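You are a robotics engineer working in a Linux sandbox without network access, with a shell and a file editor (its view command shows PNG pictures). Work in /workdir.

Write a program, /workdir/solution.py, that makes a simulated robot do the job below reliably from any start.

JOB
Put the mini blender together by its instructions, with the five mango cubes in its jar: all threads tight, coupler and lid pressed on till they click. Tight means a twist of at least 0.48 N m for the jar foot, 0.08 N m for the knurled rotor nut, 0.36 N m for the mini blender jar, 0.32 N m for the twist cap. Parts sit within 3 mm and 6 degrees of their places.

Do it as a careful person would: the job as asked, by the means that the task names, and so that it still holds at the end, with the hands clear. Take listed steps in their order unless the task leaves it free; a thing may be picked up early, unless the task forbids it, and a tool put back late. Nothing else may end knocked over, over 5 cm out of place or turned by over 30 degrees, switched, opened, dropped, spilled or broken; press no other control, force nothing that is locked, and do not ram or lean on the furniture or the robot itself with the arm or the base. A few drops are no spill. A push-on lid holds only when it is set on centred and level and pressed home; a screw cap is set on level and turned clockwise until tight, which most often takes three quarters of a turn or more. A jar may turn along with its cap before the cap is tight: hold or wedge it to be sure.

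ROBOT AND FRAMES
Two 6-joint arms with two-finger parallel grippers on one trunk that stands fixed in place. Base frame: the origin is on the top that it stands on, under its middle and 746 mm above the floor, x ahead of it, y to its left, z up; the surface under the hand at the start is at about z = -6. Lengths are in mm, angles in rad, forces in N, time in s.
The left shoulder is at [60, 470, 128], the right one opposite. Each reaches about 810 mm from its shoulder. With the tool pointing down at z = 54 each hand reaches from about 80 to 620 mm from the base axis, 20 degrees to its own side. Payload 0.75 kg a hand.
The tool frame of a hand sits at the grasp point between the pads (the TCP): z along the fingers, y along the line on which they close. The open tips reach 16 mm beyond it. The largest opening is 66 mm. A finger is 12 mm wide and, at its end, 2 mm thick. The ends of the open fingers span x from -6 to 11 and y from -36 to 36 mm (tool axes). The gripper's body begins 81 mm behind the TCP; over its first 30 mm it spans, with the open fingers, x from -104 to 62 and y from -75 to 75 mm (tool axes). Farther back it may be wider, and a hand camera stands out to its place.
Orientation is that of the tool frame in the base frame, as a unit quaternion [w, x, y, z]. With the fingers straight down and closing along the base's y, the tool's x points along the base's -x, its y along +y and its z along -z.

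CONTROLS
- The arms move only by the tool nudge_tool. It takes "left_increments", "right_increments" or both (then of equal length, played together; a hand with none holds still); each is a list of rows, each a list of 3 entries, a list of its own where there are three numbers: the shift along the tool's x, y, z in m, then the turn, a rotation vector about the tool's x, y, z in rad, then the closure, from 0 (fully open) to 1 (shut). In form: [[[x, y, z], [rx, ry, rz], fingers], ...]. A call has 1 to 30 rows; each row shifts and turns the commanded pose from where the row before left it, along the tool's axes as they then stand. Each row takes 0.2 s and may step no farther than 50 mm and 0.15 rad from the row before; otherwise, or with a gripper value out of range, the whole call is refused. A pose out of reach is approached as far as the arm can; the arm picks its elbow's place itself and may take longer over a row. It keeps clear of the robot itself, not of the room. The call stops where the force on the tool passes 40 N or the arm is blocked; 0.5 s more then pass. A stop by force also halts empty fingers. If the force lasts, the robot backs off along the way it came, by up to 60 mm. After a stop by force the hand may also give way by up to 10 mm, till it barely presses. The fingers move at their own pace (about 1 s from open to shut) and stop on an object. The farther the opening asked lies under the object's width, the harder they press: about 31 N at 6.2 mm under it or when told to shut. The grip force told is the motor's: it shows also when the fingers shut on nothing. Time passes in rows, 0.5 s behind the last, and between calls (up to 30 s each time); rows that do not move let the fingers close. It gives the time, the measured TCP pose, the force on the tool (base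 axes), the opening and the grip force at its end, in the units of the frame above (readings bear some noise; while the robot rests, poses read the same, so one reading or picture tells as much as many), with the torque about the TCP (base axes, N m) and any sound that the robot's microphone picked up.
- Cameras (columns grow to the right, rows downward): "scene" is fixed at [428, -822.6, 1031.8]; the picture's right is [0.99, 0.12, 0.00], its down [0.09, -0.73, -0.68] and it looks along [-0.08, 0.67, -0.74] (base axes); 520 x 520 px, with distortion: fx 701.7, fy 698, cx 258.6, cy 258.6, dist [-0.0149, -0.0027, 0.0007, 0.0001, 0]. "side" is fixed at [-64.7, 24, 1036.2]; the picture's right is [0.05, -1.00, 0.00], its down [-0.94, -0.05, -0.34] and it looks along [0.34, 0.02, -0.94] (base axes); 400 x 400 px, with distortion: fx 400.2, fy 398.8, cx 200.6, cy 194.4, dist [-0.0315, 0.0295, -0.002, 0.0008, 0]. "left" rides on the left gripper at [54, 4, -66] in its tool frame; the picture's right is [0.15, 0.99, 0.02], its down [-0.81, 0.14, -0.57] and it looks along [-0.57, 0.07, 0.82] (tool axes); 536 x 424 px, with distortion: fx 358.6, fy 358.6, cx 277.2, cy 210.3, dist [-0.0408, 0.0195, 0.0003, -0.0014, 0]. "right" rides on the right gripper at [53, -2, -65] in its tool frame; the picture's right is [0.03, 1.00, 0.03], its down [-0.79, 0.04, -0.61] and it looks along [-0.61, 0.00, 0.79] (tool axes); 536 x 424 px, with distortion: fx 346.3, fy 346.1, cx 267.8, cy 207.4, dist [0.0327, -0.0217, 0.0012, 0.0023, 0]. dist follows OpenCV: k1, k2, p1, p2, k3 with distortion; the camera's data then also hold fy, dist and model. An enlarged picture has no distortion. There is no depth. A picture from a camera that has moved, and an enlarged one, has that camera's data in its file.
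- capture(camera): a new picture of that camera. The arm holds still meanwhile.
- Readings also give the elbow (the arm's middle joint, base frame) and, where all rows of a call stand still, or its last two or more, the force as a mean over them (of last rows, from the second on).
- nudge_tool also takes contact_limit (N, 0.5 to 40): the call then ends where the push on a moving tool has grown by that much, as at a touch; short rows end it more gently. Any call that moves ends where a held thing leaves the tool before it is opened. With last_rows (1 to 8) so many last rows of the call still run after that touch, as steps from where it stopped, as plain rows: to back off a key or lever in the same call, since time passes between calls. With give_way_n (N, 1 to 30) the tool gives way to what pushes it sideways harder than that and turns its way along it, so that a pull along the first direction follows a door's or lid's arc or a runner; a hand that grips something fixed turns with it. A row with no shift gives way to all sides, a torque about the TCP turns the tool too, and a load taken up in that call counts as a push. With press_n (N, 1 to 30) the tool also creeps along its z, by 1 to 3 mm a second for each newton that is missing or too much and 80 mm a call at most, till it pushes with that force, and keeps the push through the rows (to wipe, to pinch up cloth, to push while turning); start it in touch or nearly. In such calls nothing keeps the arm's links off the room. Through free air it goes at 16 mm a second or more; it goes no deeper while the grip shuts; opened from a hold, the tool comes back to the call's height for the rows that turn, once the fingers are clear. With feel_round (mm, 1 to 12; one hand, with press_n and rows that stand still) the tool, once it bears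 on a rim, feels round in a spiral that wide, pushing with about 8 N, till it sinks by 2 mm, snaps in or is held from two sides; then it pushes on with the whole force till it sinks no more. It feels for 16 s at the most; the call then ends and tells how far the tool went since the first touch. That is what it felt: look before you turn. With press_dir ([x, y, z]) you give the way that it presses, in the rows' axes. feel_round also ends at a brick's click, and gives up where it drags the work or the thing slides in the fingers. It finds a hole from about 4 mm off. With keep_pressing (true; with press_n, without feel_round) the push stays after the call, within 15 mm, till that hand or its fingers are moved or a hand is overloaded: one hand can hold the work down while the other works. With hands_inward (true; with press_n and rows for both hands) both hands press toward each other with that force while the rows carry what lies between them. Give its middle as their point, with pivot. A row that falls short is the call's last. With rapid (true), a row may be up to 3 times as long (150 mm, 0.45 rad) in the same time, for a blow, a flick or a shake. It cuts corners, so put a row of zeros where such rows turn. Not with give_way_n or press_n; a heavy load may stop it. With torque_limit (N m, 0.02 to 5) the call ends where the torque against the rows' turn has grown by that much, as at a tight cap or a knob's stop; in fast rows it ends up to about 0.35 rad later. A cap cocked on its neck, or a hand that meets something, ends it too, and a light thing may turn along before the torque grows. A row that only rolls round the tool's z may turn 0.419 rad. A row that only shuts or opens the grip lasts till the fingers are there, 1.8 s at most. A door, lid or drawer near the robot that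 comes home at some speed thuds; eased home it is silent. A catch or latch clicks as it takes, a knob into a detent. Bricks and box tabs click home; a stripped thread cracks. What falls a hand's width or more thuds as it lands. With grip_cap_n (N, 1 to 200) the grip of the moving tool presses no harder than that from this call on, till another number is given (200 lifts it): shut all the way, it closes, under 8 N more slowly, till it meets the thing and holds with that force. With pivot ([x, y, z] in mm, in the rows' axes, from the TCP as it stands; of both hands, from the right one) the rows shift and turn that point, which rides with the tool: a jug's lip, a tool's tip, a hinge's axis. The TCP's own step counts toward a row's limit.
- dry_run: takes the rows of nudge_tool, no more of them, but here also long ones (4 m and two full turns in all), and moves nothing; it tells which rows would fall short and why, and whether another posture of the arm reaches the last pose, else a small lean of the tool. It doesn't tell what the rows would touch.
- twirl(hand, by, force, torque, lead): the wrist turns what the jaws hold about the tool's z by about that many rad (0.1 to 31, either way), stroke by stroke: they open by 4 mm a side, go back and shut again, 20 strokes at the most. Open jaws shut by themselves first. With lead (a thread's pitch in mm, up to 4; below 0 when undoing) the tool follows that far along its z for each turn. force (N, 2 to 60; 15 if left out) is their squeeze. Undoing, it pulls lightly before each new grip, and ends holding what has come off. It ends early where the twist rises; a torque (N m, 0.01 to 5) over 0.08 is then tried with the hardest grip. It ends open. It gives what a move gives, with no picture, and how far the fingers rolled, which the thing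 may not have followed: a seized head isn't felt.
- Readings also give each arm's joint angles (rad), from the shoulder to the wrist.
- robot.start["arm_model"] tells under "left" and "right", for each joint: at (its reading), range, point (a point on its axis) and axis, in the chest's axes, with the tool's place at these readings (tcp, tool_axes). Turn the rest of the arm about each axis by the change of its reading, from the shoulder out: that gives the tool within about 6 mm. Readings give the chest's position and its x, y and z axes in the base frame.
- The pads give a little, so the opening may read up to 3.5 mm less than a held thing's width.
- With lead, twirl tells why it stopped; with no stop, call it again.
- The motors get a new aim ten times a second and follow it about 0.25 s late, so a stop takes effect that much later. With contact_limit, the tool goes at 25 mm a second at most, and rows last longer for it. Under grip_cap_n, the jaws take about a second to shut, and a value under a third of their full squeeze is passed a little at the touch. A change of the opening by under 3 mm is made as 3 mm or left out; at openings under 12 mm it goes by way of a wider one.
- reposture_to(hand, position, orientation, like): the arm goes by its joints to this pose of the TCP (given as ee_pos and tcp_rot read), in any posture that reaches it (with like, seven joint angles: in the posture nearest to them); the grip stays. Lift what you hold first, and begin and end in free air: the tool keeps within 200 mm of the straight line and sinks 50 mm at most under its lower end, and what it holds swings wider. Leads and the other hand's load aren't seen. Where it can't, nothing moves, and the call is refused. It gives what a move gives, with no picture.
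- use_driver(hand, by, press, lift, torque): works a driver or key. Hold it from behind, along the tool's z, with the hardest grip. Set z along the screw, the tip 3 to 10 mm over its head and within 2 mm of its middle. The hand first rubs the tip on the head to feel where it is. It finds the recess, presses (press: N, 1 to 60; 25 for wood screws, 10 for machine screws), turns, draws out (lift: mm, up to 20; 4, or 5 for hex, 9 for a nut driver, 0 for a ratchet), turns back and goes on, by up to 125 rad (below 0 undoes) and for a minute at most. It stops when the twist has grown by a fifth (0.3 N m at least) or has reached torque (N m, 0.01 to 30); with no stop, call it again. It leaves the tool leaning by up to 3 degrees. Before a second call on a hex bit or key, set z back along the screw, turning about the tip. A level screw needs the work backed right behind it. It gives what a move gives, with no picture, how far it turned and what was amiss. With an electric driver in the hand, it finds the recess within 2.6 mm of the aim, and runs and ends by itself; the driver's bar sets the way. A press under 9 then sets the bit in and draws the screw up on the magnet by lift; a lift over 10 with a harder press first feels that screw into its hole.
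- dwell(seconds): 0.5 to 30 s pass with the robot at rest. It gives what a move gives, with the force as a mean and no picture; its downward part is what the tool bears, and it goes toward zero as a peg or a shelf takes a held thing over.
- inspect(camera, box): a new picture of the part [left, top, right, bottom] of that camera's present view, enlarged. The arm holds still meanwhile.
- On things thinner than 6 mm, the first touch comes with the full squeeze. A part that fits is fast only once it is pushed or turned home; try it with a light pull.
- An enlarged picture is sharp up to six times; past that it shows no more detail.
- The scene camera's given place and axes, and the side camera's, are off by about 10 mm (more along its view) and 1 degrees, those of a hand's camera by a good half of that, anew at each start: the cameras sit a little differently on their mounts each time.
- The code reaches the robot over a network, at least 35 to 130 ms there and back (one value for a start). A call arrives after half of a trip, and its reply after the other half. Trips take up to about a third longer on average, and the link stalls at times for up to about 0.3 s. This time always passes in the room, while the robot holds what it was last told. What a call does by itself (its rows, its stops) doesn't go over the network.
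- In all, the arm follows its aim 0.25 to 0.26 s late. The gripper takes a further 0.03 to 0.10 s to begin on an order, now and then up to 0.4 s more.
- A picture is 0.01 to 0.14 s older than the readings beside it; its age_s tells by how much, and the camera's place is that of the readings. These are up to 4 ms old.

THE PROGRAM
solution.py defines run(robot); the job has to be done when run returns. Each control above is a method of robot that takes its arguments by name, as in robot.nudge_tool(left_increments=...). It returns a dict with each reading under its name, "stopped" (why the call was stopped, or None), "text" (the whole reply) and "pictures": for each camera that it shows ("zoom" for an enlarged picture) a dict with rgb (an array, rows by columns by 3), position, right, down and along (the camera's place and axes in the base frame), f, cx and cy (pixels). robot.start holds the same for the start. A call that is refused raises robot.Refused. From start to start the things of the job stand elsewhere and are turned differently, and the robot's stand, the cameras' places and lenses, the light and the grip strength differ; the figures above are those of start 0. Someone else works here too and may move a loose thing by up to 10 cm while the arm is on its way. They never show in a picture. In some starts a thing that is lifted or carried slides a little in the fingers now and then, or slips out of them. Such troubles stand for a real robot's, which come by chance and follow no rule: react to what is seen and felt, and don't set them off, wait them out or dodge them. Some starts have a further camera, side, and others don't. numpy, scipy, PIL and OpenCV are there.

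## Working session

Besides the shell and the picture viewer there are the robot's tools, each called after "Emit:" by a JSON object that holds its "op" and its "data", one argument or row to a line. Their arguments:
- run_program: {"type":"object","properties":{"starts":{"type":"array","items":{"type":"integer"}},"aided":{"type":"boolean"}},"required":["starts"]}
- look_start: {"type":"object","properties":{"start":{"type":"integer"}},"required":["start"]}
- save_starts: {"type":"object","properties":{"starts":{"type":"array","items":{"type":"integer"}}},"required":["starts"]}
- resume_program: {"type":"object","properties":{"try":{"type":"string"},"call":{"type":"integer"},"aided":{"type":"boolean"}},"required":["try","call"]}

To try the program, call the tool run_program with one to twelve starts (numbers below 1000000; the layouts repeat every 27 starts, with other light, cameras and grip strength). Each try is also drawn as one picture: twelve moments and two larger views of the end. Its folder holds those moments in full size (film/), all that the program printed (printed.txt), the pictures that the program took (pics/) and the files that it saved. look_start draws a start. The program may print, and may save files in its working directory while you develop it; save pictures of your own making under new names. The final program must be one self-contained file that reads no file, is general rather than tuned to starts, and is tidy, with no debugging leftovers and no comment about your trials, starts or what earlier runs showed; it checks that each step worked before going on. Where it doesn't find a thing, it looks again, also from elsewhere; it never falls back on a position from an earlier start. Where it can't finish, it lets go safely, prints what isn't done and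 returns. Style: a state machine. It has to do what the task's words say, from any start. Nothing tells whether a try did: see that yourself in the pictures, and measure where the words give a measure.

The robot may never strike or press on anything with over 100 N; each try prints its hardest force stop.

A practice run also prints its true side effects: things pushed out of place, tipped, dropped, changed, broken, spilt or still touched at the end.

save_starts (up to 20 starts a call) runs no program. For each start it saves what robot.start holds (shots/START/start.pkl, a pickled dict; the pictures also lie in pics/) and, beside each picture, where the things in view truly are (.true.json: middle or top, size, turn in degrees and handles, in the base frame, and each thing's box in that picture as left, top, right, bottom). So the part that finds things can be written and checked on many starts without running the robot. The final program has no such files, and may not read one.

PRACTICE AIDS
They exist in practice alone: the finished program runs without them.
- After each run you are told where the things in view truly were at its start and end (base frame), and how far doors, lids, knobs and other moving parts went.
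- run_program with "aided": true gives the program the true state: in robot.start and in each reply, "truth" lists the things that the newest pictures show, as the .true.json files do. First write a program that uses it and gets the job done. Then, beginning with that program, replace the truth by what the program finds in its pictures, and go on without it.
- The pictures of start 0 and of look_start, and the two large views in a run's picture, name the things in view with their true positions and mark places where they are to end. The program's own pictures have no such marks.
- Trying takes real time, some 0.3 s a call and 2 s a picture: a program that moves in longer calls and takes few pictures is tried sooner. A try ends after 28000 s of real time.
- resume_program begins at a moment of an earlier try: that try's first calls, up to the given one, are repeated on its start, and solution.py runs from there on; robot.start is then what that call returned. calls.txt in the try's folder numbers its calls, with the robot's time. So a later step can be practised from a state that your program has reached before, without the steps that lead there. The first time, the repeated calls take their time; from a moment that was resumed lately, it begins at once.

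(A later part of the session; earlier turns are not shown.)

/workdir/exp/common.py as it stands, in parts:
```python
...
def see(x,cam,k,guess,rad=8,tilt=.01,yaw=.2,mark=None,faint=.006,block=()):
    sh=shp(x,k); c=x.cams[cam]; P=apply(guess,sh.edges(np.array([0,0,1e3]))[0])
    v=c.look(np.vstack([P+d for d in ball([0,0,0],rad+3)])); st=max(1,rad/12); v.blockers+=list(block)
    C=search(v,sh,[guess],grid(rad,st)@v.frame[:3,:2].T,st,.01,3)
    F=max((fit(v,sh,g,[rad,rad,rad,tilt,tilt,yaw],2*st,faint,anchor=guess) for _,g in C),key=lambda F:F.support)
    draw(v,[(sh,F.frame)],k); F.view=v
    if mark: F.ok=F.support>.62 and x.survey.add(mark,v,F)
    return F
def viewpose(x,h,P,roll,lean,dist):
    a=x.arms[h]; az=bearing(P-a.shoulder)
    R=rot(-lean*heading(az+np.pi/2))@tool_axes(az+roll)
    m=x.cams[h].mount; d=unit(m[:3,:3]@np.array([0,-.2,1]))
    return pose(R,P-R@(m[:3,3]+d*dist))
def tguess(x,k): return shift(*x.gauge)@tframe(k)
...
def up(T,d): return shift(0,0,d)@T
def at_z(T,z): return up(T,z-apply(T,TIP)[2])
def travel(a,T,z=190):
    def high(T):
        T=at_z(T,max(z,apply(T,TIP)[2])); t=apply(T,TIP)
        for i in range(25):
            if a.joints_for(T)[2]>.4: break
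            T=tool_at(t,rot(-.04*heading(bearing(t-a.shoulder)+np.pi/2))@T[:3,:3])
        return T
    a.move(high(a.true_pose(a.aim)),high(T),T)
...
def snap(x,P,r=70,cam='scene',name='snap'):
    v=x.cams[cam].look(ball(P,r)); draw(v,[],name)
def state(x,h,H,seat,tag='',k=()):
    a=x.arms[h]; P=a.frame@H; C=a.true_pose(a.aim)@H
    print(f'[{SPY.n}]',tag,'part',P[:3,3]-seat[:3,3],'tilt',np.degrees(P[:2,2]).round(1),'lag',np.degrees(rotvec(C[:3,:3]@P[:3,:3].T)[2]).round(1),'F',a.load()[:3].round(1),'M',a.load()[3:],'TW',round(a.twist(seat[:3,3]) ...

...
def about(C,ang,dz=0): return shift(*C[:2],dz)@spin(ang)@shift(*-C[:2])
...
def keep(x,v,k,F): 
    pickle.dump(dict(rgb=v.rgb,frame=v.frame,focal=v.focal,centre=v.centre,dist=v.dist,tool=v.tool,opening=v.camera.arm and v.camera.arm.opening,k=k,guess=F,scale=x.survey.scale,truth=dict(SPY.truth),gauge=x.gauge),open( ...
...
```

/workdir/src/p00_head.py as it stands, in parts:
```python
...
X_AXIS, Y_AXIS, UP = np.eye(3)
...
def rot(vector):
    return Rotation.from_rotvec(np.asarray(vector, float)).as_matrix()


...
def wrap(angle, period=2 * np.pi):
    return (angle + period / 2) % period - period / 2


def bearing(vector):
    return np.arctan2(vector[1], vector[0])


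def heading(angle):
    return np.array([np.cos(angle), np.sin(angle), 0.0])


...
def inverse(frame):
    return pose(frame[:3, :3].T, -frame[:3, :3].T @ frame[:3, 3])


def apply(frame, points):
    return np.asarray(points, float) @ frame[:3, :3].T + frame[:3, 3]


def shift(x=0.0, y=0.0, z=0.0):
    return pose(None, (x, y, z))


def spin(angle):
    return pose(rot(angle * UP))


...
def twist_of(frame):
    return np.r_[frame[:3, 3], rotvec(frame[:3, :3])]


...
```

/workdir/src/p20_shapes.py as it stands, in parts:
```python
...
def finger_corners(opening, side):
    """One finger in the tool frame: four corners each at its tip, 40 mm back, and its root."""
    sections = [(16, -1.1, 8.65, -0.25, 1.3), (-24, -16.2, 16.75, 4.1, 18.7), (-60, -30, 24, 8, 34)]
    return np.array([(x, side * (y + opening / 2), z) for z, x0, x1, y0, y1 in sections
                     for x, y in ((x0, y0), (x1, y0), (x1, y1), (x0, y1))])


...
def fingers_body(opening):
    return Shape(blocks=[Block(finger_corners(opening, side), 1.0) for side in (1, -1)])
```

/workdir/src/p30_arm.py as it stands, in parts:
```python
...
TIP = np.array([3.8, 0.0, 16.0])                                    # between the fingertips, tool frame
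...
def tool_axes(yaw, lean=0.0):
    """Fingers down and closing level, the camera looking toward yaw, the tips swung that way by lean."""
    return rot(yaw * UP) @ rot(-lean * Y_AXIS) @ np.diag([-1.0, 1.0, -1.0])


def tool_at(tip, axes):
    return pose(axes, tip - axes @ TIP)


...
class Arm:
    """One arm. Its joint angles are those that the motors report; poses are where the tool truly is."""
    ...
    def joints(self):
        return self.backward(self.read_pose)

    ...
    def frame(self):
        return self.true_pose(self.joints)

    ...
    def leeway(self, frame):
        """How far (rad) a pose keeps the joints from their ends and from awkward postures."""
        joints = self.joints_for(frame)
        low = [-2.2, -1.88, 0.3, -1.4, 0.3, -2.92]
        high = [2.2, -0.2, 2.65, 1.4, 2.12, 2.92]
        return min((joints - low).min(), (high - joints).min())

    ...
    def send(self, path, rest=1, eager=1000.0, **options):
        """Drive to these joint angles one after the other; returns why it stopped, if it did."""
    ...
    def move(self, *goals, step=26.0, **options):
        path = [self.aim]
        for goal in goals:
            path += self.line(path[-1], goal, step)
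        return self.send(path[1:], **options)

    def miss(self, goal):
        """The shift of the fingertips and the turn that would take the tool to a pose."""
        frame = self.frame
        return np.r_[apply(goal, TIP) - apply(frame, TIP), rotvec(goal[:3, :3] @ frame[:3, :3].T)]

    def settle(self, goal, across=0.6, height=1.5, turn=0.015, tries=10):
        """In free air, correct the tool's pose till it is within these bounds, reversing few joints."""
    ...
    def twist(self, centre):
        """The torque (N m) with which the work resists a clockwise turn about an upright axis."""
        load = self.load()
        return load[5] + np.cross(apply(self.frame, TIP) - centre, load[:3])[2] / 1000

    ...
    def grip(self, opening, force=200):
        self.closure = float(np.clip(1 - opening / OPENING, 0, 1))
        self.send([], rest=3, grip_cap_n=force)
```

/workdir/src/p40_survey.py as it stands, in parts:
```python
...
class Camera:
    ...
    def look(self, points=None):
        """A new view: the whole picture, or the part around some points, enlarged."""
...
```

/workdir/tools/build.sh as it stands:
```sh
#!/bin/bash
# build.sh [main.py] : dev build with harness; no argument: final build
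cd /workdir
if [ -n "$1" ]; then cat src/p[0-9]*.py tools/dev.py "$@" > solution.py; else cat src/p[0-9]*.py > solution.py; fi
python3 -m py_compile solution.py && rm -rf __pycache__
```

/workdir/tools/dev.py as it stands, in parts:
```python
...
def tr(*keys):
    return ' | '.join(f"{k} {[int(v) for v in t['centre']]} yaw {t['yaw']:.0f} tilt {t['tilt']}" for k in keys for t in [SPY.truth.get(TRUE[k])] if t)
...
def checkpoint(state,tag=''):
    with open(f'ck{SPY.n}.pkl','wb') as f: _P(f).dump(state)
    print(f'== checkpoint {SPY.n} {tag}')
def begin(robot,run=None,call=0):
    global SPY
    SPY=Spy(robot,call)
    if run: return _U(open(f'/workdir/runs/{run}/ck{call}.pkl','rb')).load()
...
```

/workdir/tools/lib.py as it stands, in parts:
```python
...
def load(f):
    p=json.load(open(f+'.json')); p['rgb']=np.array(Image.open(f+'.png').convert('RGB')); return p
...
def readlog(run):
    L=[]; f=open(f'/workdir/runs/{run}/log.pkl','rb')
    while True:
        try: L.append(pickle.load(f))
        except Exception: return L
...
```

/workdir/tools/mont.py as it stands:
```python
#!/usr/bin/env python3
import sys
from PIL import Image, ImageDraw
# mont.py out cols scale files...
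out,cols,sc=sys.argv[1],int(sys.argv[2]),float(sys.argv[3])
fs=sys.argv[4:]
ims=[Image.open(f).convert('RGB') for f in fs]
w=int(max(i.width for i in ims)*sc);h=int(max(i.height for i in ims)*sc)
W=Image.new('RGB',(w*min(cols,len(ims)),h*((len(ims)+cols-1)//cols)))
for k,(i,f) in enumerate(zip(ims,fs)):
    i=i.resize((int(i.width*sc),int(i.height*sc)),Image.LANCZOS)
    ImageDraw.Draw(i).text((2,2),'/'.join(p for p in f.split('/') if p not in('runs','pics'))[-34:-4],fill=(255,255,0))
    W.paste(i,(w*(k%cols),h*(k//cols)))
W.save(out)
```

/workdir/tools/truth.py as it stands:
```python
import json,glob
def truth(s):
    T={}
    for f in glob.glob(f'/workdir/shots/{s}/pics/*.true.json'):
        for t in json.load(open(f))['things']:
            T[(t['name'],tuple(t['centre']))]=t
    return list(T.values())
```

```bash
cd /workdir && python3 - <<'E'
import sys; sys.path.insert(0,'tools')
from lib import *
O=pickle.load(open('runs/028_start34/post.pkl','rb'))
for h in('right','left'):
  for o in sorted([o for o in O if o['h']==h],key=lambda o:o['q'][4])[::1 if h=='right' else 3]: print(h[0],o['q'],round(o['sup'],2),o['off'].round(1),np.degrees(o['tilt']).round(1))
  print([o for o in O if o['h']==h][0]['err'].round(3)*1000)
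E
```

```text
r [ 1.12 -1.18  1.37 -0.11  0.89 -1.35] 0.69 [-3.   0.4  0.1] [-0.1  0.1]
r [ 1.04 -1.2   1.37  0.22  0.99  1.59] 0.65 [-3.   0.6 -0.8] [-0.3 -0.1]
r [ 0.89 -1.1   1.26  0.51  1.15  1.7 ] 0.69 [-4.   0.4 -0.5] [-0.1 -0.1]
r [ 0.96 -1.09  1.05  0.3   1.25 -2.77] 0.72 [-4.4  0.5 -0.8] [ 0.1 -0.1]
r [ 1.36 -1.01  1.13 -0.58  1.32  0.09] 0.71 [-2.2 -0.1 -0.7] [-0.   0.1]
r [ 1.16 -1.02  0.97 -0.23  1.34 -1.92] 0.67 [-3.9  0.2 -0.8] [ 0.1 -0.1]
r [ 1.15 -1.08  1.06 -0.08  1.37  2.74] 0.68 [-3.6  0.  -1.3] [-0.   0.2]
r [ 0.88 -1.01  0.95  0.42  1.45  1.72] 0.64 [-4.2  0.2 -0.9] [-0.1  0.1]
r [ 1.15 -0.84  0.77 -0.11  1.5  -2.07] 0.67 [-3.5  0.  -0.3] [0.2 0.2]
r [ 1.22 -0.92  0.88 -0.26  1.53  2.37] 0.59 [-3.1 -0.4 -0.7] [-0.2 -0. ]
r [ 1.23 -1.01  0.77 -0.26  1.57 -2.1 ] 0.67 [-3.6  0.2 -0.9] [0.3 0.1]
r [ 1.2  -0.99  0.76 -0.35  1.62 -0.95] 0.66 [-3.2  0.5 -1.1] [-0.1 -0. ]
r [ 1.22 -0.93  0.81 -0.22  1.62  1.4 ] 0.64 [-3.  -0.4 -1. ] [-0.   0.1]
r [ 1.14 -0.87  0.72 -0.09  1.64  2.71] 0.6 [-3.2 -0.6 -0.6] [-0.1  0.4]
r [ 1.11 -0.9   0.67 -0.03  1.69 -2.43] 0.67 [-3.9  0.1 -0.9] [0.1 0.2]
r [ 1.16 -0.81  0.65 -0.1   1.7   1.86] 0.63 [-3.  -0.7 -0.8] [-0.1  0.2]
r [ 1.1  -0.82  0.6  -0.02  1.74 -1.72] 0.64 [-3.4  0.1 -0.7] [ 0. -0.]
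r [ 1.15 -0.76  0.58 -0.13  1.74  2.78] 0.62 [-3.5 -0.7 -0.7] [0.2 0.3]
r [ 1.08 -0.78  0.65 -0.04  1.74 -1.19] 0.66 [-3.5  0.1 -0.3] [0.  0.2]
r [ 1.01 -0.81  0.5   0.19  1.78  2.03] 0.66 [-3.7 -0.2 -1.2] [0.1 0.1]
r [ 1.   -0.83  0.48  0.13  1.79  2.09] 0.67 [-3.9 -0.6 -1.4] [-0.1  0.3]
r [ 1.12 -0.81  0.54 -0.01  1.81 -2.82] 0.69 [-3.8 -0.3 -1. ] [0.1 0.1]
r [ 1.01 -0.79  0.45  0.14  1.81 -1.98] 0.64 [-4.2  0.4 -0.8] [0.1 0.1]
r [ 1.08 -0.75  0.55 -0.03  1.81  1.14] 0.68 [-3.  -0.4 -0.4] [-0.3  0.1]
r [ 1.1  -0.79  0.5  -0.12  1.82 -1.45] 0.65 [-3.6  0.2 -1. ] [0.  0.3]
r [ 1.06 -0.8   0.53 -0.03  1.83 -1.8 ] 0.65 [-3.7  0.2 -0.3] [-0.   0.1]
r [ 1.15 -0.72  0.47 -0.09  1.86 -0.69] 0.64 [-2.9  0.3 -0.3] [0.1 0.1]
r [ 1.1  -0.61  0.31 -0.04  1.86 -1.61] 0.67 [-4.   0.4  0.1] [0.  0.2]
r [ 1.11 -0.62  0.36 -0.09  1.87 -1.92] 0.68 [-3.4  0.1 -0.3] [0.2 0.3]
r [ 1.21 -0.74  0.38 -0.17  1.89 -2.34] 0.68 [-2.9  0.1 -0.9] [-0.   0.1]
r [ 1.11 -0.66  0.41 -0.05  1.9   2.11] 0.64 [-2.7 -0.5 -0.2] [-0.2  0.3]
r [ 1.09 -0.66  0.44 -0.05  1.93 -1.08] 0.65 [-3.4  0.3 -0.2] [0.1 0.3]
r [ 1.   -0.78  0.39  0.09  1.94 -2.75] 0.67 [-4.   0.  -1.1] [0.1 0.1]
r [ 1.1  -0.73  0.32  0.04  1.97  0.63] 0.63 [-2.3  0.3 -0.7] [-0.1  0.2]
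r [ 1.1  -0.67  0.38 -0.02  1.99 -0.32] 0.67 [-2.7  0.5 -0.2] [-0. -0.]
r [ 1.12 -0.76  0.38 -0.07  2.01  0.84] 0.64 [-2.2  0.1 -0.9] [-0.2  0.1]
[  -5.   -1.   -4.   60.  -53.  -18. -389. -745.  -45.]
l [-1.13 -1.32  1.36 -0.05  0.91 -2.2 ] 0.69 [-3.  -1.  -0.9] [-0.3  0. ]
l [-1.21 -1.21  1.18  0.21  1.04  2.4 ] 0.73 [-3.8 -0.8 -1.3] [-0.  -0.2]
l [-1.22 -1.03  1.08  0.25  1.26  1.22] 0.65 [-3.8 -0.7 -0.4] [-0.2 -0.2]
l [-1.06 -1.05  0.86 -0.13  1.36 -2.29] 0.74 [-3.3 -1.1 -0.8] [-0.2  0.3]
l [-1.08 -0.87  0.77 -0.25  1.48 -2.47] 0.64 [-3.1 -0.1 -0. ] [-0.1 -0.1]
l [-0.93 -0.83  0.61 -0.49  1.56 -1.87] 0.67 [-3.7 -1.3 -0.3] [-0.1  0.2]
l [-1.14 -0.77  0.53 -0.05  1.69 -2.55] 0.65 [-3.  -0.3 -0.1] [-0.2 -0.2]
l [-1.09 -0.75  0.59 -0.1   1.76 -0.37] 0.64 [-3.  -1.1 -0.2] [-0.3 -0.1]
l [-1.19 -0.84  0.44  0.05  1.79 -2.19] 0.66 [-2.8 -1.  -0.8] [-0.2 -0.3]
l [-1.05 -0.75  0.41 -0.18  1.81 -2.81] 0.69 [-3.4 -0.5 -0.5] [-0.1 -0.2]
l [-1.11 -0.76  0.44 -0.06  1.86  0.01] 0.64 [-3.2 -1.4 -0.5] [-0.  -0.2]
l [-1.1  -0.67  0.29 -0.05  1.93  2.25] 0.69 [-3.5 -1.  -0.3] [-0.4  0.1]
[  -7.   -0.    0.   61.   -5.    6. -568. -616. -388.]
```

```bash
cd /workdir && cat > /tmp/a.py <<'E'
import sys; sys.path.insert(0,'/workdir/tools')
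from lib import *
import types
O=pickle.load(open('runs/028_start34/post.pkl','rb'))
st=pickle.load(open('shots/34/start.pkl','rb'))
L=types.SimpleNamespace(readings=dict(st)); a=Arm(L,'right'); a.errors=O[0]['err']
for run,n0 in(('027',477),('026',494),('025',450)):
  H=None
  for n,name,k,r in readlog(run+'_start34'):
    if name in('inspect','capture') or n<n0: continue
    L.readings.update(r); t=[t for t in r['truth'] if t['name']=='mini blender jar']
    if not t or 'left_increments' in k: continue
    t=t[0]; c=np.array(t['centre']); c-=heading(np.radians(t['yaw']))*19; c+=[7,5.7,-.6]
    if H is None: H=apply(inverse(a.frame),c)
    d=c-apply(a.frame,H); d=rot(-a.joints[0]*UP)@d
    print(n,a.joints,'rad,lat,z',d.round(1),t['tilt'],round(np.degrees(wrap(np.radians(t['yaw'])-bearing(a.frame[:3,1]))),1),a.load().round(2),a.opening)
E
python3 /tmp/a.py | cut -c1-170
```

```text
477 [ 0.73 -1.14  1.47 -0.07  1.3  -2.58] rad,lat,z [0. 0. 0.] 0 -158.1 [ 0.26 -0.04 -2.28  0.04 -0.02 -0.  ] 49.4
478 [ 0.73 -1.14  1.47 -0.07  1.3  -2.58] rad,lat,z [0. 0. 0.] 0 -158.1 [-0.08  0.1  -1.05 -0.02 -0.08 -0.03] 49.4
479 [ 0.72 -1.15  1.44 -0.06  1.36 -2.57] rad,lat,z [-0.1  0.1  0.1] 1 -157.4 [ 0.94  0.39 -7.94 -0.01 -0.02  0.08] 49.5
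481 [ 0.72 -1.17  1.42 -0.06  1.37 -2.57] rad,lat,z [ 0.1 -0.7  0.6] 1 -157.4 [-0.69 -1.19  2.45  0.01  0.03  0.01] 49.5
482 [ 0.72 -1.17  1.42 -0.06  1.37 -2.57] rad,lat,z [-0.8 -0.   0.4] 1 -158.4 [-1.05 -0.33  2.58 -0.11 -0.06 -0.02] 49.5
483 [ 0.72 -1.17  0.98 -0.06  1.81 -2.56] rad,lat,z [-0.7 -0.7 -0.3] 1 -158.0 [ 0.59  0.14 -2.69  0.06 -0.04  0.01] 49.5
484 [ 1.11 -0.57  0.05 -0.06  2.16 -2.57] rad,lat,z [ 5.4 -8.6  0.3] 1 -158.9 [0.42 0.4  2.73 0.03 0.05 0.04] 49.5
485 [ 1.12 -0.58  0.11 -0.06  2.1  -2.57] rad,lat,z [ 5.1 -9.   0.2] 0 -158.4 [-0.94  1.48  2.23 -0.12 -0.25 -0.04] 49.5
486 [ 1.11 -0.58  0.11 -0.06  2.1  -2.58] rad,lat,z [ 6.  -9.2  0.6] 0 -158.3 [-1.7  -1.62  1.99 -0.13 -0.26 -0.1 ] 49.5
487 [ 1.11 -0.6   0.14 -0.06  2.09 -2.58] rad,lat,z [ 5.7 -9.2 -0.7] 0 -158.3 [ 0.15  1.05 -1.82 -0.04 -0.08 -0.  ] 49.5
488 [ 1.11 -0.59  0.13 -0.06  2.09 -2.58] rad,lat,z [ 5.3 -9.2 -0.5] 0 -158.3 [ 0.67 -0.53 -1.36  0.09  0.17  0.02] 49.5
489 [ 1.11 -0.58  0.11 -0.06  2.1  -2.58] rad,lat,z [ 4.8 -8.   0.6] 0 -158.4 [-0.62 -1.25  0.44 -0.04 -0.08  0.03] 49.5
490 [ 1.11 -0.61  0.17 -0.06  2.07 -2.59] rad,lat,z [ 3.6 -7.  -0.3] 1 -158.5 [-0.35 -0.98 -1.3  -0.05 -0.09  0.06] 49.5
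491 [ 1.12 -0.59  0.11 -0.06  2.11 -2.58] rad,lat,z [ 5.  -8.7  0.3] 1 -158.8 [ 0.14 -0.15  0.91  0.01  0.01  0.01] 49.5
492 [ 1.12 -0.61  0.17 -0.06  2.07 -2.57] rad,lat,z [ 3.8 -7.6  0. ] 1 -158.1 [-0.62 -2.64  2.48 -0.01 -0.02  0.04] 49.5
493 [ 1.12 -0.6   0.13 -0.07  2.09 -2.57] rad,lat,z [ 4.5 -9.2 -0. ] 1 -158.3 [ 0.1   1.08  1.24 -0.06 -0.12 -0.01] 49.5
494 [ 1.12 -0.61  0.16 -0.07  2.07 -2.58] rad,lat,z [ 3.5 -7.3 -0.3] 1 -158.2 [-0.07  0.03  4.28 -0.04 -0.08  0.05] 49.5
495 [ 1.11 -0.59  0.13 -0.06  2.09 -2.58] rad,lat,z [ 4.3 -7.5 -0.3] 0 -158.1 [-0.12 -1.71  1.08 -0.01 -0.02 -0.01] 49.5
498 [ 1.1  -0.61  0.18 -0.06  2.06 -2.58] rad,lat,z [ 2.9 -6.1  0.7] 1 -158.0 [-0.1  -1.72  1.6  -0.03 -0.05  0.04] 49.5
499 [ 1.1  -0.65  0.25 -0.06  2.01 -2.59] rad,lat,z [ 1.4 -3.1  0.5] 2 -157.7 [ 0.62 -1.08  4.39 -0.03 -0.04  0.07] 49.5
500 [ 1.1  -0.67  0.28 -0.06  2.   -2.59] rad,lat,z [ 0.9 -1.3  0.7] 2 -157.7 [ 1.44 -1.84  5.26  0.06  0.14  0.1 ] 49.5
501 [ 1.09 -0.68  0.31 -0.06  1.98 -2.59] rad,lat,z [ 1.3 -0.9  0.5] 2 -157.6 [ 1.22 -1.53  9.01  0.02  0.06  0.1 ] 49.5
502 [ 1.09 -0.7   0.33 -0.06  1.96 -2.59] rad,lat,z [ 0.7 -1.4  1.6] 2 -157.6 [-0.69 -1.99  9.08 -0.12 -0.2   0.05] 49.5
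503 [ 1.09 -0.71  0.36 -0.06  1.95 -2.58] rad,lat,z [ 1.1 -1.6  1.4] 3 -157.6 [-0.26 -2.68 12.18 -0.06 -0.09  0.04] 49.6
505 [ 1.09 -0.71  0.36 -0.08  1.94 -2.27] rad,lat,z [ 1.6 -1.6  0.6] 3 -157.8 [ 2.94 -3.3  22.68  0.16  0.25  0.54] 49.6
494 [ 0.61 -1.16  1.46 -0.06  1.31  0.06] rad,lat,z [ 0.  0. -0.] 0 -2.1 [-0.06  0.67 -1.14 -0.02  0.02  0.01] 2.7
495 [ 0.61 -1.16  1.46 -0.06  1.31  0.06] rad,lat,z [ 0.  0. -0.] 0 -2.1 [-0.15  0.82  0.15 -0.01  0.03  0.04] 2.6
496 [ 0.61 -1.15  1.43 -0.06  1.36  0.06] rad,lat,z [-0.5 -0.4 -0.9] 2 -2.1 [ 0.74  0.41 -6.36  0.01  0.01  0.04] 2.6
497 [ 0.61 -1.17  1.35 -0.07  1.45  0.07] rad,lat,z [ 0.2 -1.  -1.7] 2 -1.9 [ 0.99  0.25 -7.31 -0.06 -0.04  0.02] 2.6
498 [ 0.61 -1.17  1.35 -0.07  1.45  0.07] rad,lat,z [ 0.2 -1.  -1.8] 2 -1.9 [ 1.08  0.14 -7.65 -0.03 -0.02  0.04] 2.6
499 [ 0.61 -1.17  1.35 -0.07  1.45  0.07] rad,lat,z [ 0.2 -1.  -1.9] 2 -1.9 [ 1.32 -0.18 -6.66  0.03  0.03  0.04] 2.6
500 [ 0.61 -1.17  1.35 -0.07  1.45  0.07] rad,lat,z [ 0.2 -1.  -1.9] 2 -1.9 [ 0.95  0.33 -7.51 -0.05 -0.03  0.02] 2.6
501 [ 0.61 -1.17  1.35 -0.07  1.45  0.07] rad,lat,z [ 0.2 -1.  -2. ] 2 -1.9 [ 1.08  0.45 -5.43 -0.02 -0.01 -0.  ] 2.6
502 [ 0.97 -0.98  0.69 -0.07  1.92  0.43] rad,lat,z [ 1.  -2.  -0.6] 2 -2.4 [-0.09 -0.76 -2.86 -0.08  0.01 -0.02] 2.6
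450 [ 0.65 -1.25  1.57 -0.07  1.31 -2.42] rad,lat,z [ 0.  0. -0.] 0 -145.8 [ 0.3  -0.13  3.24  0.16  0.1  -0.  ] 2.2
451 [ 0.65 -1.28  1.45 -0.06  1.47 -2.43] rad,lat,z [-1.6 -1.5 -1.5] 2 -145.9 [ 0.8   0.72 -6.92 -0.14 -0.11  0.03] 2.1
454 [ 0.65 -1.26  1.07 -0.06  1.84 -2.44] rad,lat,z [-0.5 -1.8 -1.9] 2 -145.4 [ 0.24 -0.05 -4.07  0.04 -0.05 -0.  ] 2.1
455 [ 1.06 -0.66  0.1  -0.06  2.19 -2.41] rad,lat,z [  7.2 -12.7  -4.6] 3 -146.4 [0.56 0.48 1.49 0.01 0.01 0.02] 2.1
458 [ 1.07 -0.82  0.49 -0.06  1.93 -2.39] rad,lat,z [ 3.3 -4.1 -2.6] 4 -145.9 [-0.86 -0.54 -3.55 -0.08 -0.05  0.05] 2.1
459 [ 1.07 -0.82  0.5  -0.06  1.92 -2.39] rad,lat,z [ 2.7 -4.6 -2.5] 5 -145.9 [ 0.58 -1.11 -4.12  0.07  0.19  0.02] 2.1
460 [ 1.07 -0.83  0.5  -0.06  1.91 -2.39] rad,lat,z [ 3.4 -4.2 -2.9] 5 -145.9 [-0.33 -0.47 -4.97 -0.04  0.    0.01] 2.1
461 [ 1.07 -0.83  0.52 -0.07  1.9  -2.4 ] rad,lat,z [ 3.4 -5.2 -2.9] 5 -145.2 [-0.2  -0.8  -3.4  -0.01  0.07  0.04] 2.1
462 [ 1.07 -0.84  0.54 -0.07  1.88 -2.4 ] rad,lat,z [ 4.  -4.7 -2.8] 5 -145.5 [-0.81 -0.7   0.96 -0.06 -0.03 -0.  ] 2.1
463 [ 1.07 -0.85  0.55 -0.07  1.87 -2.41] rad,lat,z [ 3.2 -4.8 -2.6] 6 -145.8 [-0.38 -1.32  0.7   0.02  0.11  0.01] 2.1
464 [ 1.07 -0.86  0.57 -0.07  1.86 -2.41] rad,lat,z [ 3.5 -4.5 -2.1] 6 -145.7 [-0.17 -1.66  2.69  0.08  0.22  0.01] 2.1
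465 [ 1.07 -0.87  0.59 -0.07  1.85 -2.41] rad,lat,z [ 3.3 -4.4 -2.2] 6 -145.7 [-1.52 -1.25  5.37 -0.09 -0.08  0.01] 2.1
466 [ 1.07 -0.87  0.6  -0.07  1.83 -2.41] rad,lat,z [ 3.4 -3.7 -2.3] 6 -145.7 [-0.62 -1.81  7.43  0.05  0.16  0.02] 2.1
467 [ 1.07 -0.89  0.62 -0.07  1.82 -2.4 ] rad,lat,z [ 3.3 -3.9 -2.1] 6 -145.7 [-0.43 -1.58  8.41  0.07  0.2   0.05] 2.1
470 [ 1.08 -0.92  0.68 -0.08  1.78 -2.13] rad,lat,z [ 1.8 -3.8 -2.2] 6 -145.6 [ 1.58 -0.71  9.5   0.24  0.46  0.16] 2.1
471 [ 1.1  -0.93  0.7  -0.09  1.78 -1.84] rad,lat,z [ 0.8 -3.8 -2.1] 6 -145.1 [ 1.19 -2.02  9.79  0.21  0.46  0.13] 2.1
472 [ 1.13 -0.92  0.68 -0.1   1.81 -1.55] rad,lat,z [ 0.5 -4.1 -1.6] 5 -144.8 [ 1.68 -0.85 15.16  0.3   0.53  0.11] 2.1
473 [ 1.16 -0.89  0.63 -0.11  1.84 -1.27] rad,lat,z [ 0.7 -3.1  0.2] 5 -145.3 [ 1.99  0.15 13.79  0.28  0.48  0.15] 2.2
474 [ 1.18 -0.85  0.57 -0.11  1.87 -1.  ] rad,lat,z [-0.7 -3.3  0.1] 4 -145.5 [ 1.77  0.49 13.81  0.19  0.32  0.09] 2.2
475 [ 1.19 -0.8   0.47 -0.11  1.92 -0.72] rad,lat,z [-0.7 -3.1  0.6] 4 -145.1 [ 1.45 -0.34 12.73  0.15  0.28  0.11] 2.2
476 [ 1.2  -0.7   0.31 -0.11  2.   -0.45] rad,lat,z [-2.3 -4.9  1.2] 5 -145.3 [ 2.58  0.06 14.39  0.09  0.18  0.07] 2.5
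```

```bash
cd /workdir && sed -i 's/low = \[-2.2, -1.88, 0.3,/low = [-2.2, -1.88, 0.4,/' src/p30_arm.py && cat >> exp/common.py <<'E'
def spread_grip(radius,rim,depth,lean):
    axes=tool_axes(0,lean); c=finger_corners(0,1); P=(np.linspace(c[[2,3]],c[[6,7]],81).reshape(-1,3)-TIP)@axes.T; P=P[P[:,2]<depth]
    off=np.linspace(-radius,radius,161); room=(np.sqrt(np.maximum(radius**2-(P[:,0]+off[:,None])**2,0))-P[:,1]).min(1)
    return tool_at(np.array([off[room.argmax()],0,rim-depth]),axes),2*room.max()
E
cat > exp/e19.py <<'E'
def run(robot):
    x=begin(robot,'026_start34',467); s=x.survey.scale; h='right'; a=x.arms[h]
    C=tguess(x,'foot')[:3,3]; az=bearing(C-a.shoulder)
    G,o=spread_grip(41.2*s,130*s,24,.55); H=inverse(G)
    J=tguess(x,'jar'); T=shift(*J[:3,3])@spin(bearing(J[:3,3]-a.shoulder)+.3)@G; print(o,G[:3,3],a.leeway(T))
    a.closure=1-(o-16)/66; travel(a,up(T,45)); a.settle(up(T,45)); a.move(T,step=5); a.settle(T); a.grip(66); a.send([],rest=3); print('inside',a.opening,a.miss(T),tr('jar'))
    a.move(up(T,20),step=4); print(tr('jar')); a.move(at_z(a.frame,262)); v=x.cams[h].look(); keep(x,v,'held',a.frame@H)
    for yaw in np.arange(1.5,0,-.05):
        seat=shift(*C)@shift(0,0,28*s)@spin(az+yaw); T=seat@G
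        if a.leeway(up(T,45))>0: break
    print('yaw',yaw); a.move(up(T,45)); a.settle(up(T,45),1.5,2); a.move(up(T,22),step=5); x.cams['side'].look()
    F=see(x,h,'filled foot',tguess(x,'foot'),8,yaw=1e-4); print(F.support,F.frame[:3,3]-C); C=F.frame[:3,3]; seat[:3,3]=C+[0,0,28*s]; T=seat@G; keep(x,F.view,'held',a.frame@H)
    a.settle(up(T,17)); x.H=H; x.T=T; x.seat=seat; checkpoint(x,'jar over')
    for d in (12,9,6,3,0,-3,-6):
        a.move(up(T,d),step=2); state(x,h,H,seat,d,['jar'])
    snap(x,C,100,'side'); checkpoint(x,'jar on')
    for t in range(15,321,15):
        G=about(C,-np.radians(t),-8)@T
        if a.leeway(G)<0: break
        a.move(G); state(x,h,H,seat,t,['jar','base'])
        if a.twist(C)>.5: break
    checkpoint(x,'jar turned')
E
bash tools/build.sh exp/common.py exp/e19.py
```

```text
(no output)
```

Emit:
{"op": "resume_program", "data": {
  "try": "026_start34",
  "call": 467,
  "aided": true
}}

```text
start 34: the program crashed; ended at 854 s after 30 calls; force stops 0; side effects: mb jar is still touched; picture: runs/029_start34/film.png
truly, at the start (base frame, mm): mini blender base middle [294.0, -11.0, 39.0], turned 177.0 degrees; four-winged rotor middle [276.0, 337.0, 2.0], turned 75.0 degrees; sealing ring middle [427.0, 283.0, 20.0], turned 52.0 degrees; mango cube middle [159.0, -295.0, 12.0], turned 159.0 degrees; mango cube middle [176.0, -244.0, 12.0], turned -73.0 degrees; mango cube middle [216.0, -302.0, 12.0], turned 142.0 degrees; mango cube middle [225.0, -244.0, 12.0], turned -2.0 degrees; mango cube middle [54.0, -276.0, 1.0], turned -156.0 degrees; drive coupler middle [250.0, 180.0, 2.0], turned -131.0 degrees; jar foot middle [408.0, 184.0, 19.0], turned -74.0 degrees; knurled rotor nut middle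 [263.0, 254.0, 2.0], turned -76.0 degrees; mini blender jar middle [354.0, -190.0, 60.0], turned 122.0 degrees; mini blender lid middle [209.0, -168.0, 10.0], turned 120.0 degrees; twist cap middle [342.0, -320.0, 8.0], turned 164.0 degrees; mini blender leaflet middle [547.0, -38.0, 114.0], turned -99.0 degrees; blender jar tray middle [263.0, -228.0, -3.0], turned -95.0 degrees
truly, at the end (base frame, mm): mini blender base middle [286.0, -8.0, 39.0], turned 134.0 degrees; four-winged rotor middle [285.0, -8.0, 111.0], turned 83.0 degrees; sealing ring middle [286.0, -9.0, 102.0], turned -13.0 degrees; mango cube middle [159.0, -295.0, 12.0], turned 159.0 degrees; mango cube middle [176.0, -244.0, 12.0], turned -73.0 degrees; mango cube middle [216.0, -302.0, 12.0], turned 142.0 degrees; mango cube middle [225.0, -244.0, 12.0], turned -2.0 degrees; mango cube middle [54.0, -276.0, 1.0], turned -156.0 degrees; jar foot middle [286.0, -8.0, 101.0], turned 128.0 degrees; knurled rotor nut middle [286.0, -8.0, 127.0], turned -77.0 degrees; mini blender jar middle [271.0, -13.0, 187.0], turned -162.0 degrees; mini blender lid middle [209.0, -168.0, 10.0], turned 120.0 degrees; twist cap middle [342.0, -320.0, 8.0], turned 164.0 degrees; mini blender leaflet middle [547.0, -38.0, 114.0], turned -99.0 degrees; blender jar tray middle [263.0, -228.0, -3.0], turned -95.0 degrees; blender parts tray middle [341.0, 243.0, 4.0], turned -103.0 degrees
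48.85779756122407 [ 17.76   0.   122.88] 0.35082463273347225
inside 49.9 [ 1.59  0.55 -1.65 -0.01  0.    0.  ] jar [353, -191, 60] yaw 121 tilt 0
jar [353, -193, 67] yaw 121 tilt 1
yaw 1.2499999999999998
Traceback (most recent call last):
  File "solution.py", line 947, in run
    F=see(x,h,'filled foot',tguess(x,'foot'),8,yaw=1e-4); print(F.support,F.frame[:3,3]-C); C=F.frame[:3,3]; seat[:3,3]=C+[0,0,28*s]; T=seat@G; keep(x,F.view,'held',a.frame@H)
  File "solution.py", line 842, in see
    F=max((fit(v,sh,g,[rad,rad,rad,tilt,tilt,yaw],2*st,faint,anchor=guess) for _,g in C),key=lambda F:F.support)
ValueError: max() iterable argument is empty
```

```bash
cd /workdir && cat > exp/e19.py <<'E'
def run(robot):
    x=begin(robot,'026_start34',467); s=x.survey.scale; h='right'; a=x.arms[h]; b=x.arms['left']
    C=tguess(x,'foot')[:3,3]; az=bearing(C-a.shoulder); b.move(viewpose(x,'left',C+[0,0,90],0,.5,330))
    F=see(x,'left','filled foot',tguess(x,'foot'),8,yaw=1e-4); print(F.support,F.frame[:3,3]-C); C=F.frame[:3,3]
    G,o=spread_grip(41.2*s,130*s,24,.55); H=inverse(G)
    J=tguess(x,'jar'); T=shift(*J[:3,3])@spin(bearing(J[:3,3]-a.shoulder)+.3)@G; print(o,G[:3,3],a.leeway(T)); H=inverse(T)@J
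    a.closure=1-(o-16)/66; travel(a,up(T,45)); a.settle(up(T,45)); a.move(T,step=5); a.settle(T); a.grip(66); a.send([],rest=3); print('inside',a.opening,a.miss(T),tr('jar'))
    a.move(up(T,20),step=4); print(tr('jar')); a.move(at_z(a.frame,262)); v=x.cams[h].look(); keep(x,v,'held',a.frame@H)
    for yaw in np.arange(1.5,0,-.05):
        T=shift(*C)@shift(0,0,28*s)@spin(az+yaw)@G; seat=T@H
        if a.leeway(up(T,45))>0: break
    print('yaw',yaw); a.move(up(T,45)); a.settle(up(T,45),1.5,2); a.move(up(T,22),step=5); x.cams['side'].look()
    for i in range(2):
        F=see(x,'left','jar',a.frame@H,6,.05,.05,block=[(fingers_body(a.opening),a.frame)]); print(F.support,twist_of(inverse(a.frame@H)@F.frame)*[1,1,1,57,57,57],tr('jar')); H=inverse(a.frame)@F.frame; T=seat@inverse(H)
        a.settle(up(T,17))
    x.H=H; x.T=T; x.seat=seat; checkpoint(x,'jar over')
    for d in (12,9,6,3,0,-3,-6):
        a.move(up(T,d),step=2); state(x,h,H,seat,d,['jar'])
    snap(x,C,100,'side'); checkpoint(x,'jar on')
    for t in range(15,321,15):
        G=about(C,-np.radians(t),-8)@T
        if a.leeway(G)<0: break
        a.move(G); state(x,h,H,seat,t,['jar','base'])
        if a.twist(C)>.5: break
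    checkpoint(x,'jar turned')
E
bash tools/build.sh exp/common.py exp/e19.py
```

```text
(no output)
```

Emit:
{"op": "resume_program", "data": {
  "try": "026_start34",
  "call": 467,
  "aided": true
}}

```text
start 34: the program ran to its end; ended at 875 s after 44 calls; force stops 0; side effects: mb jar is still touched; picture: runs/030_start34/film.png
truly, at the start (base frame, mm): mini blender base middle [294.0, -11.0, 39.0], turned 177.0 degrees; four-winged rotor middle [276.0, 337.0, 2.0], turned 75.0 degrees; sealing ring middle [427.0, 283.0, 20.0], turned 52.0 degrees; mango cube middle [159.0, -295.0, 12.0], turned 159.0 degrees; mango cube middle [176.0, -244.0, 12.0], turned -73.0 degrees; mango cube middle [216.0, -302.0, 12.0], turned 142.0 degrees; mango cube middle [225.0, -244.0, 12.0], turned -2.0 degrees; mango cube middle [54.0, -276.0, 1.0], turned -156.0 degrees; drive coupler middle [250.0, 180.0, 2.0], turned -131.0 degrees; jar foot middle [408.0, 184.0, 19.0], turned -74.0 degrees; knurled rotor nut middle [263.0, 254.0, 2.0], turned -76.0 degrees; mini blender jar middle [354.0, -190.0, 60.0], turned 122.0 degrees; mini blender lid middle [209.0, -168.0, 10.0], turned 120.0 degrees; twist cap middle [342.0, -320.0, 8.0], turned 164.0 degrees; mini blender leaflet middle [547.0, -38.0, 114.0], turned -99.0 degrees; blender jar tray middle [263.0, -228.0, -3.0], turned -95.0 degrees
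truly, at the end (base frame, mm): mini blender base middle [285.0, -9.0, 40.0], turned 133.0 degrees; four-winged rotor middle [284.0, -10.0, 112.0], turned 83.0 degrees; sealing ring middle [284.0, -11.0, 103.0], turned -14.0 degrees; mango cube middle [159.0, -295.0, 12.0], turned 159.0 degrees; mango cube middle [176.0, -244.0, 12.0], turned -73.0 degrees; mango cube middle [217.0, -301.0, 12.0], turned 142.0 degrees; mango cube middle [226.0, -244.0, 12.0], turned -2.0 degrees; mango cube middle [54.0, -276.0, 1.0], turned -156.0 degrees; jar foot middle [284.0, -10.0, 102.0], turned 128.0 degrees; knurled rotor nut middle [284.0, -11.0, 128.0], turned -77.0 degrees; mini blender jar middle [299.0, -1.0, 172.0], turned 35.0 degrees; mini blender lid middle [210.0, -168.0, 10.0], turned 120.0 degrees; twist cap middle [342.0, -320.0, 8.0], turned 165.0 degrees; mini blender leaflet middle [547.0, -38.0, 114.0], turned -99.0 degrees; blender jar tray middle [263.0, -227.0, -3.0], turned -95.0 degrees; blender parts tray middle [341.0, 243.0, 4.0], turned -103.0 degrees
ilt [-0.   0.1] lag 0.3 F [-1.3 -1.8 -3.2] M [-0.1  -0.02 -0.07] TW -0.02 o 50.5 jar [268, -16, 173] yaw -161 tilt 1
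[498] -3 part [-0.77 -1.33  4.  ] tilt [-0.3 -0.1] lag 0.5 F [-2.4 -1.8 -2.7] M [-0.22 -0.28 -0.21] TW -0.14 o 50.5 jar [267, -17, 173] yaw -161 tilt 1
[499] -6 part [-1.5  -1.59  4.01] tilt [-0.3 -0.3] lag 0.7 F [-2.4 -3.5 -1.2] M [-0.27 -0.4  -0.32] TW -0.22 o 50.5 jar [267, -17, 173] yaw -162 tilt 1
== checkpoint 500 jar on
[501] 15 part [-2.67  1.63  3.74] tilt [-0.2 -1. ] lag 0.5 F [-2.3 -2.8  0.7] M [-0.14 -0.06 -0.23] TW -0.15 o 50.9 jar [265, -11, 173] yaw -176 tilt 1 | base [285, -9, 39] yaw 134 tilt 1
[502] 30 part [-3.22  2.15  3.86] tilt [-0.2 -1.1] lag -0.0 F [-2.  -2.2  1.3] M [-0.18 -0.12 -0.14] TW -0.07 o 51.1 jar [266, -6, 173] yaw 169 tilt 1 | base [285, -9, 39] yaw 134 tilt 1
[503] 45 part [-2.79  2.6   3.36] tilt [-0.4 -1.1] lag -0.2 F [-1.  -2.2  0.6] M [-0.09  0.1  -0.01] TW 0.02 o 51.1 jar [268, -1, 172] yaw 155 tilt 0 | base [285, -9, 39] yaw 134 tilt 0
[504] 60 part [-2.97  2.83  3.45] tilt [-0.7 -1.4] lag -0.4 F [-1.  -2.2  1.5] M [-0.12  0.04  0.05] TW 0.07 o 51.3 jar [270, 2, 173] yaw 140 tilt 1 | base [285, -9, 39] yaw 134 tilt 1
[505] 75 part [-3.63  3.08  3.81] tilt [-0.5 -1.3] lag -0.8 F [-2.  -0.8 -0.1] M [-0.15 -0.12 -0.11] TW -0.07 o 52.0 jar [273, 6, 172] yaw 125 tilt 1 | base [285, -9, 39] yaw 134 tilt 1
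[506] 90 part [-3.09  3.89  3.95] tilt [-0.7 -1.2] lag -0.9 F [-0.8 -2.1  1.1] M [0.13 0.22 0.19] TW 0.18 o 52.0 jar [278, 8, 172] yaw 110 tilt 1 | base [285, -9, 39] yaw 134 tilt 1
[507] 105 part [-2.92  3.77  3.8 ] tilt [-0.8 -1.1] lag -0.9 F [-0.  -1.7  2.1] M [0.09 0.15 0.18] TW 0.15 o 52.1 jar [283, 9, 172] yaw 95 tilt 1 | base [285, -9, 39] yaw 134 tilt 1
[508] 120 part [-2.89  3.13  3.81] tilt [-0.9 -1.1] lag -1.5 F [-0.1 -1.1  2. ] M [0.08 0.1  0.27] TW 0.25 o 52.1 jar [287, 8, 172] yaw 81 tilt 1 | base [285, -9, 39] yaw 134 tilt 1
[509] 135 part [-2.14  3.48  3.84] tilt [-0.6 -1.2] lag -0.8 F [ 0.5 -0.8  1.7] M [0.14 0.2  0.23] TW 0.21 o 52.2 jar [293, 6, 172] yaw 65 tilt 1 | base [286, -9, 40] yaw 133 tilt 1
[510] 150 part [-1.62  3.61  3.85] tilt [-0.7 -1.2] lag -0.7 F [ 0.8 -1.8  0.7] M [0.15 0.24 0.2 ] TW 0.17 o 52.2 jar [298, 3, 172] yaw 50 tilt 1 | base [286, -9, 40] yaw 133 tilt 1
[511] 165 part [-3.62  4.45  4.45] tilt [-0.7 -1.5] lag -1.0 F [-0.2  0.7  3.7] M [0.1  0.13 0.04] TW 0.05 o 52.3 jar [299, -1, 172] yaw 35 tilt 1 | base [285, -9, 40] yaw 133 tilt 1
== checkpoint 511 jar turned
```

```bash
cd /workdir && head -14 runs/030_start34/printed.txt | cut -c1-200; python3 tools/mont.py /tmp/m.png 4 .8 runs/030_start34/fits/*.jpg
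```

```text
0.7963440509042063 [-2.29 -3.33 -1.26]
48.85779756122407 [ 17.76   0.   122.88] 0.35082463273347225
inside 46.9 [ 0.13 -0.81  0.83 -0.    0.    0.  ] jar [354, -190, 60] yaw 122 tilt 0
jar [352, -191, 74] yaw 123 tilt 0
yaw 1.2999999999999998
0.5702603706650751 [ 0.45 -0.28 -1.46 -0.41  0.22  2.38] jar [269, -17, 192] yaw -158 tilt 1
0.6032606101292021 [-0.11 -0.17 -0.18 -0.09  0.01  0.28] jar [269, -16, 186] yaw -161 tilt 1
== checkpoint 492 jar over
[493] 12 part [-0.59 -0.61 13.96] tilt [ 0.1 -0.1] lag 0.1 F [ 0.3 -0.3 -2.1] M [0.1  0.37 0.09] TW 0.09 o 48.9 jar [269, -17, 185] yaw -161 tilt 1
[494] 9 part [ 0.04 -1.29 11.48] tilt [-0.1 -0.1] lag -0.0 F [-0.6  1.  -3. ] M [0.04 0.24 0.07] TW 0.07 o 49.0 jar [269, -18, 182] yaw -161 tilt 1
[495] 6 part [-0.65 -1.18  9.17] tilt [-0.2 -0.1] lag -0.1 F [ 0.7 -0.2 -1.6] M [0.07 0.32 0.14] TW 0.13 o 49.0 jar [268, -18, 180] yaw -161 tilt 1
[496] 3 part [-0.65  0.01  5.44] tilt [-0.1 -0.1] lag -0.2 F [ 0.4 -0.  -1. ] M [0.05 0.28 0.11] TW 0.1 o 49.0 jar [268, -17, 176] yaw -161 tilt 1
[497] 0 part [-0.55 -0.69  3.56] tilt [-0.   0.1] lag 0.3 F [-1.3 -1.8 -3.2] M [-0.1  -0.02 -0.07] TW -0.02 o 50.5 jar [268, -16, 173] yaw -161 tilt 1
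[498] -3 part [-0.77 -1.33  4.  ] tilt [-0.3 -0.1] lag 0.5 F [-2.4 -1.8 -2.7] M [-0.22 -0.28 -0.21] TW -0.14 o 50.5 jar [267, -17, 173] yaw -161 tilt 1
```

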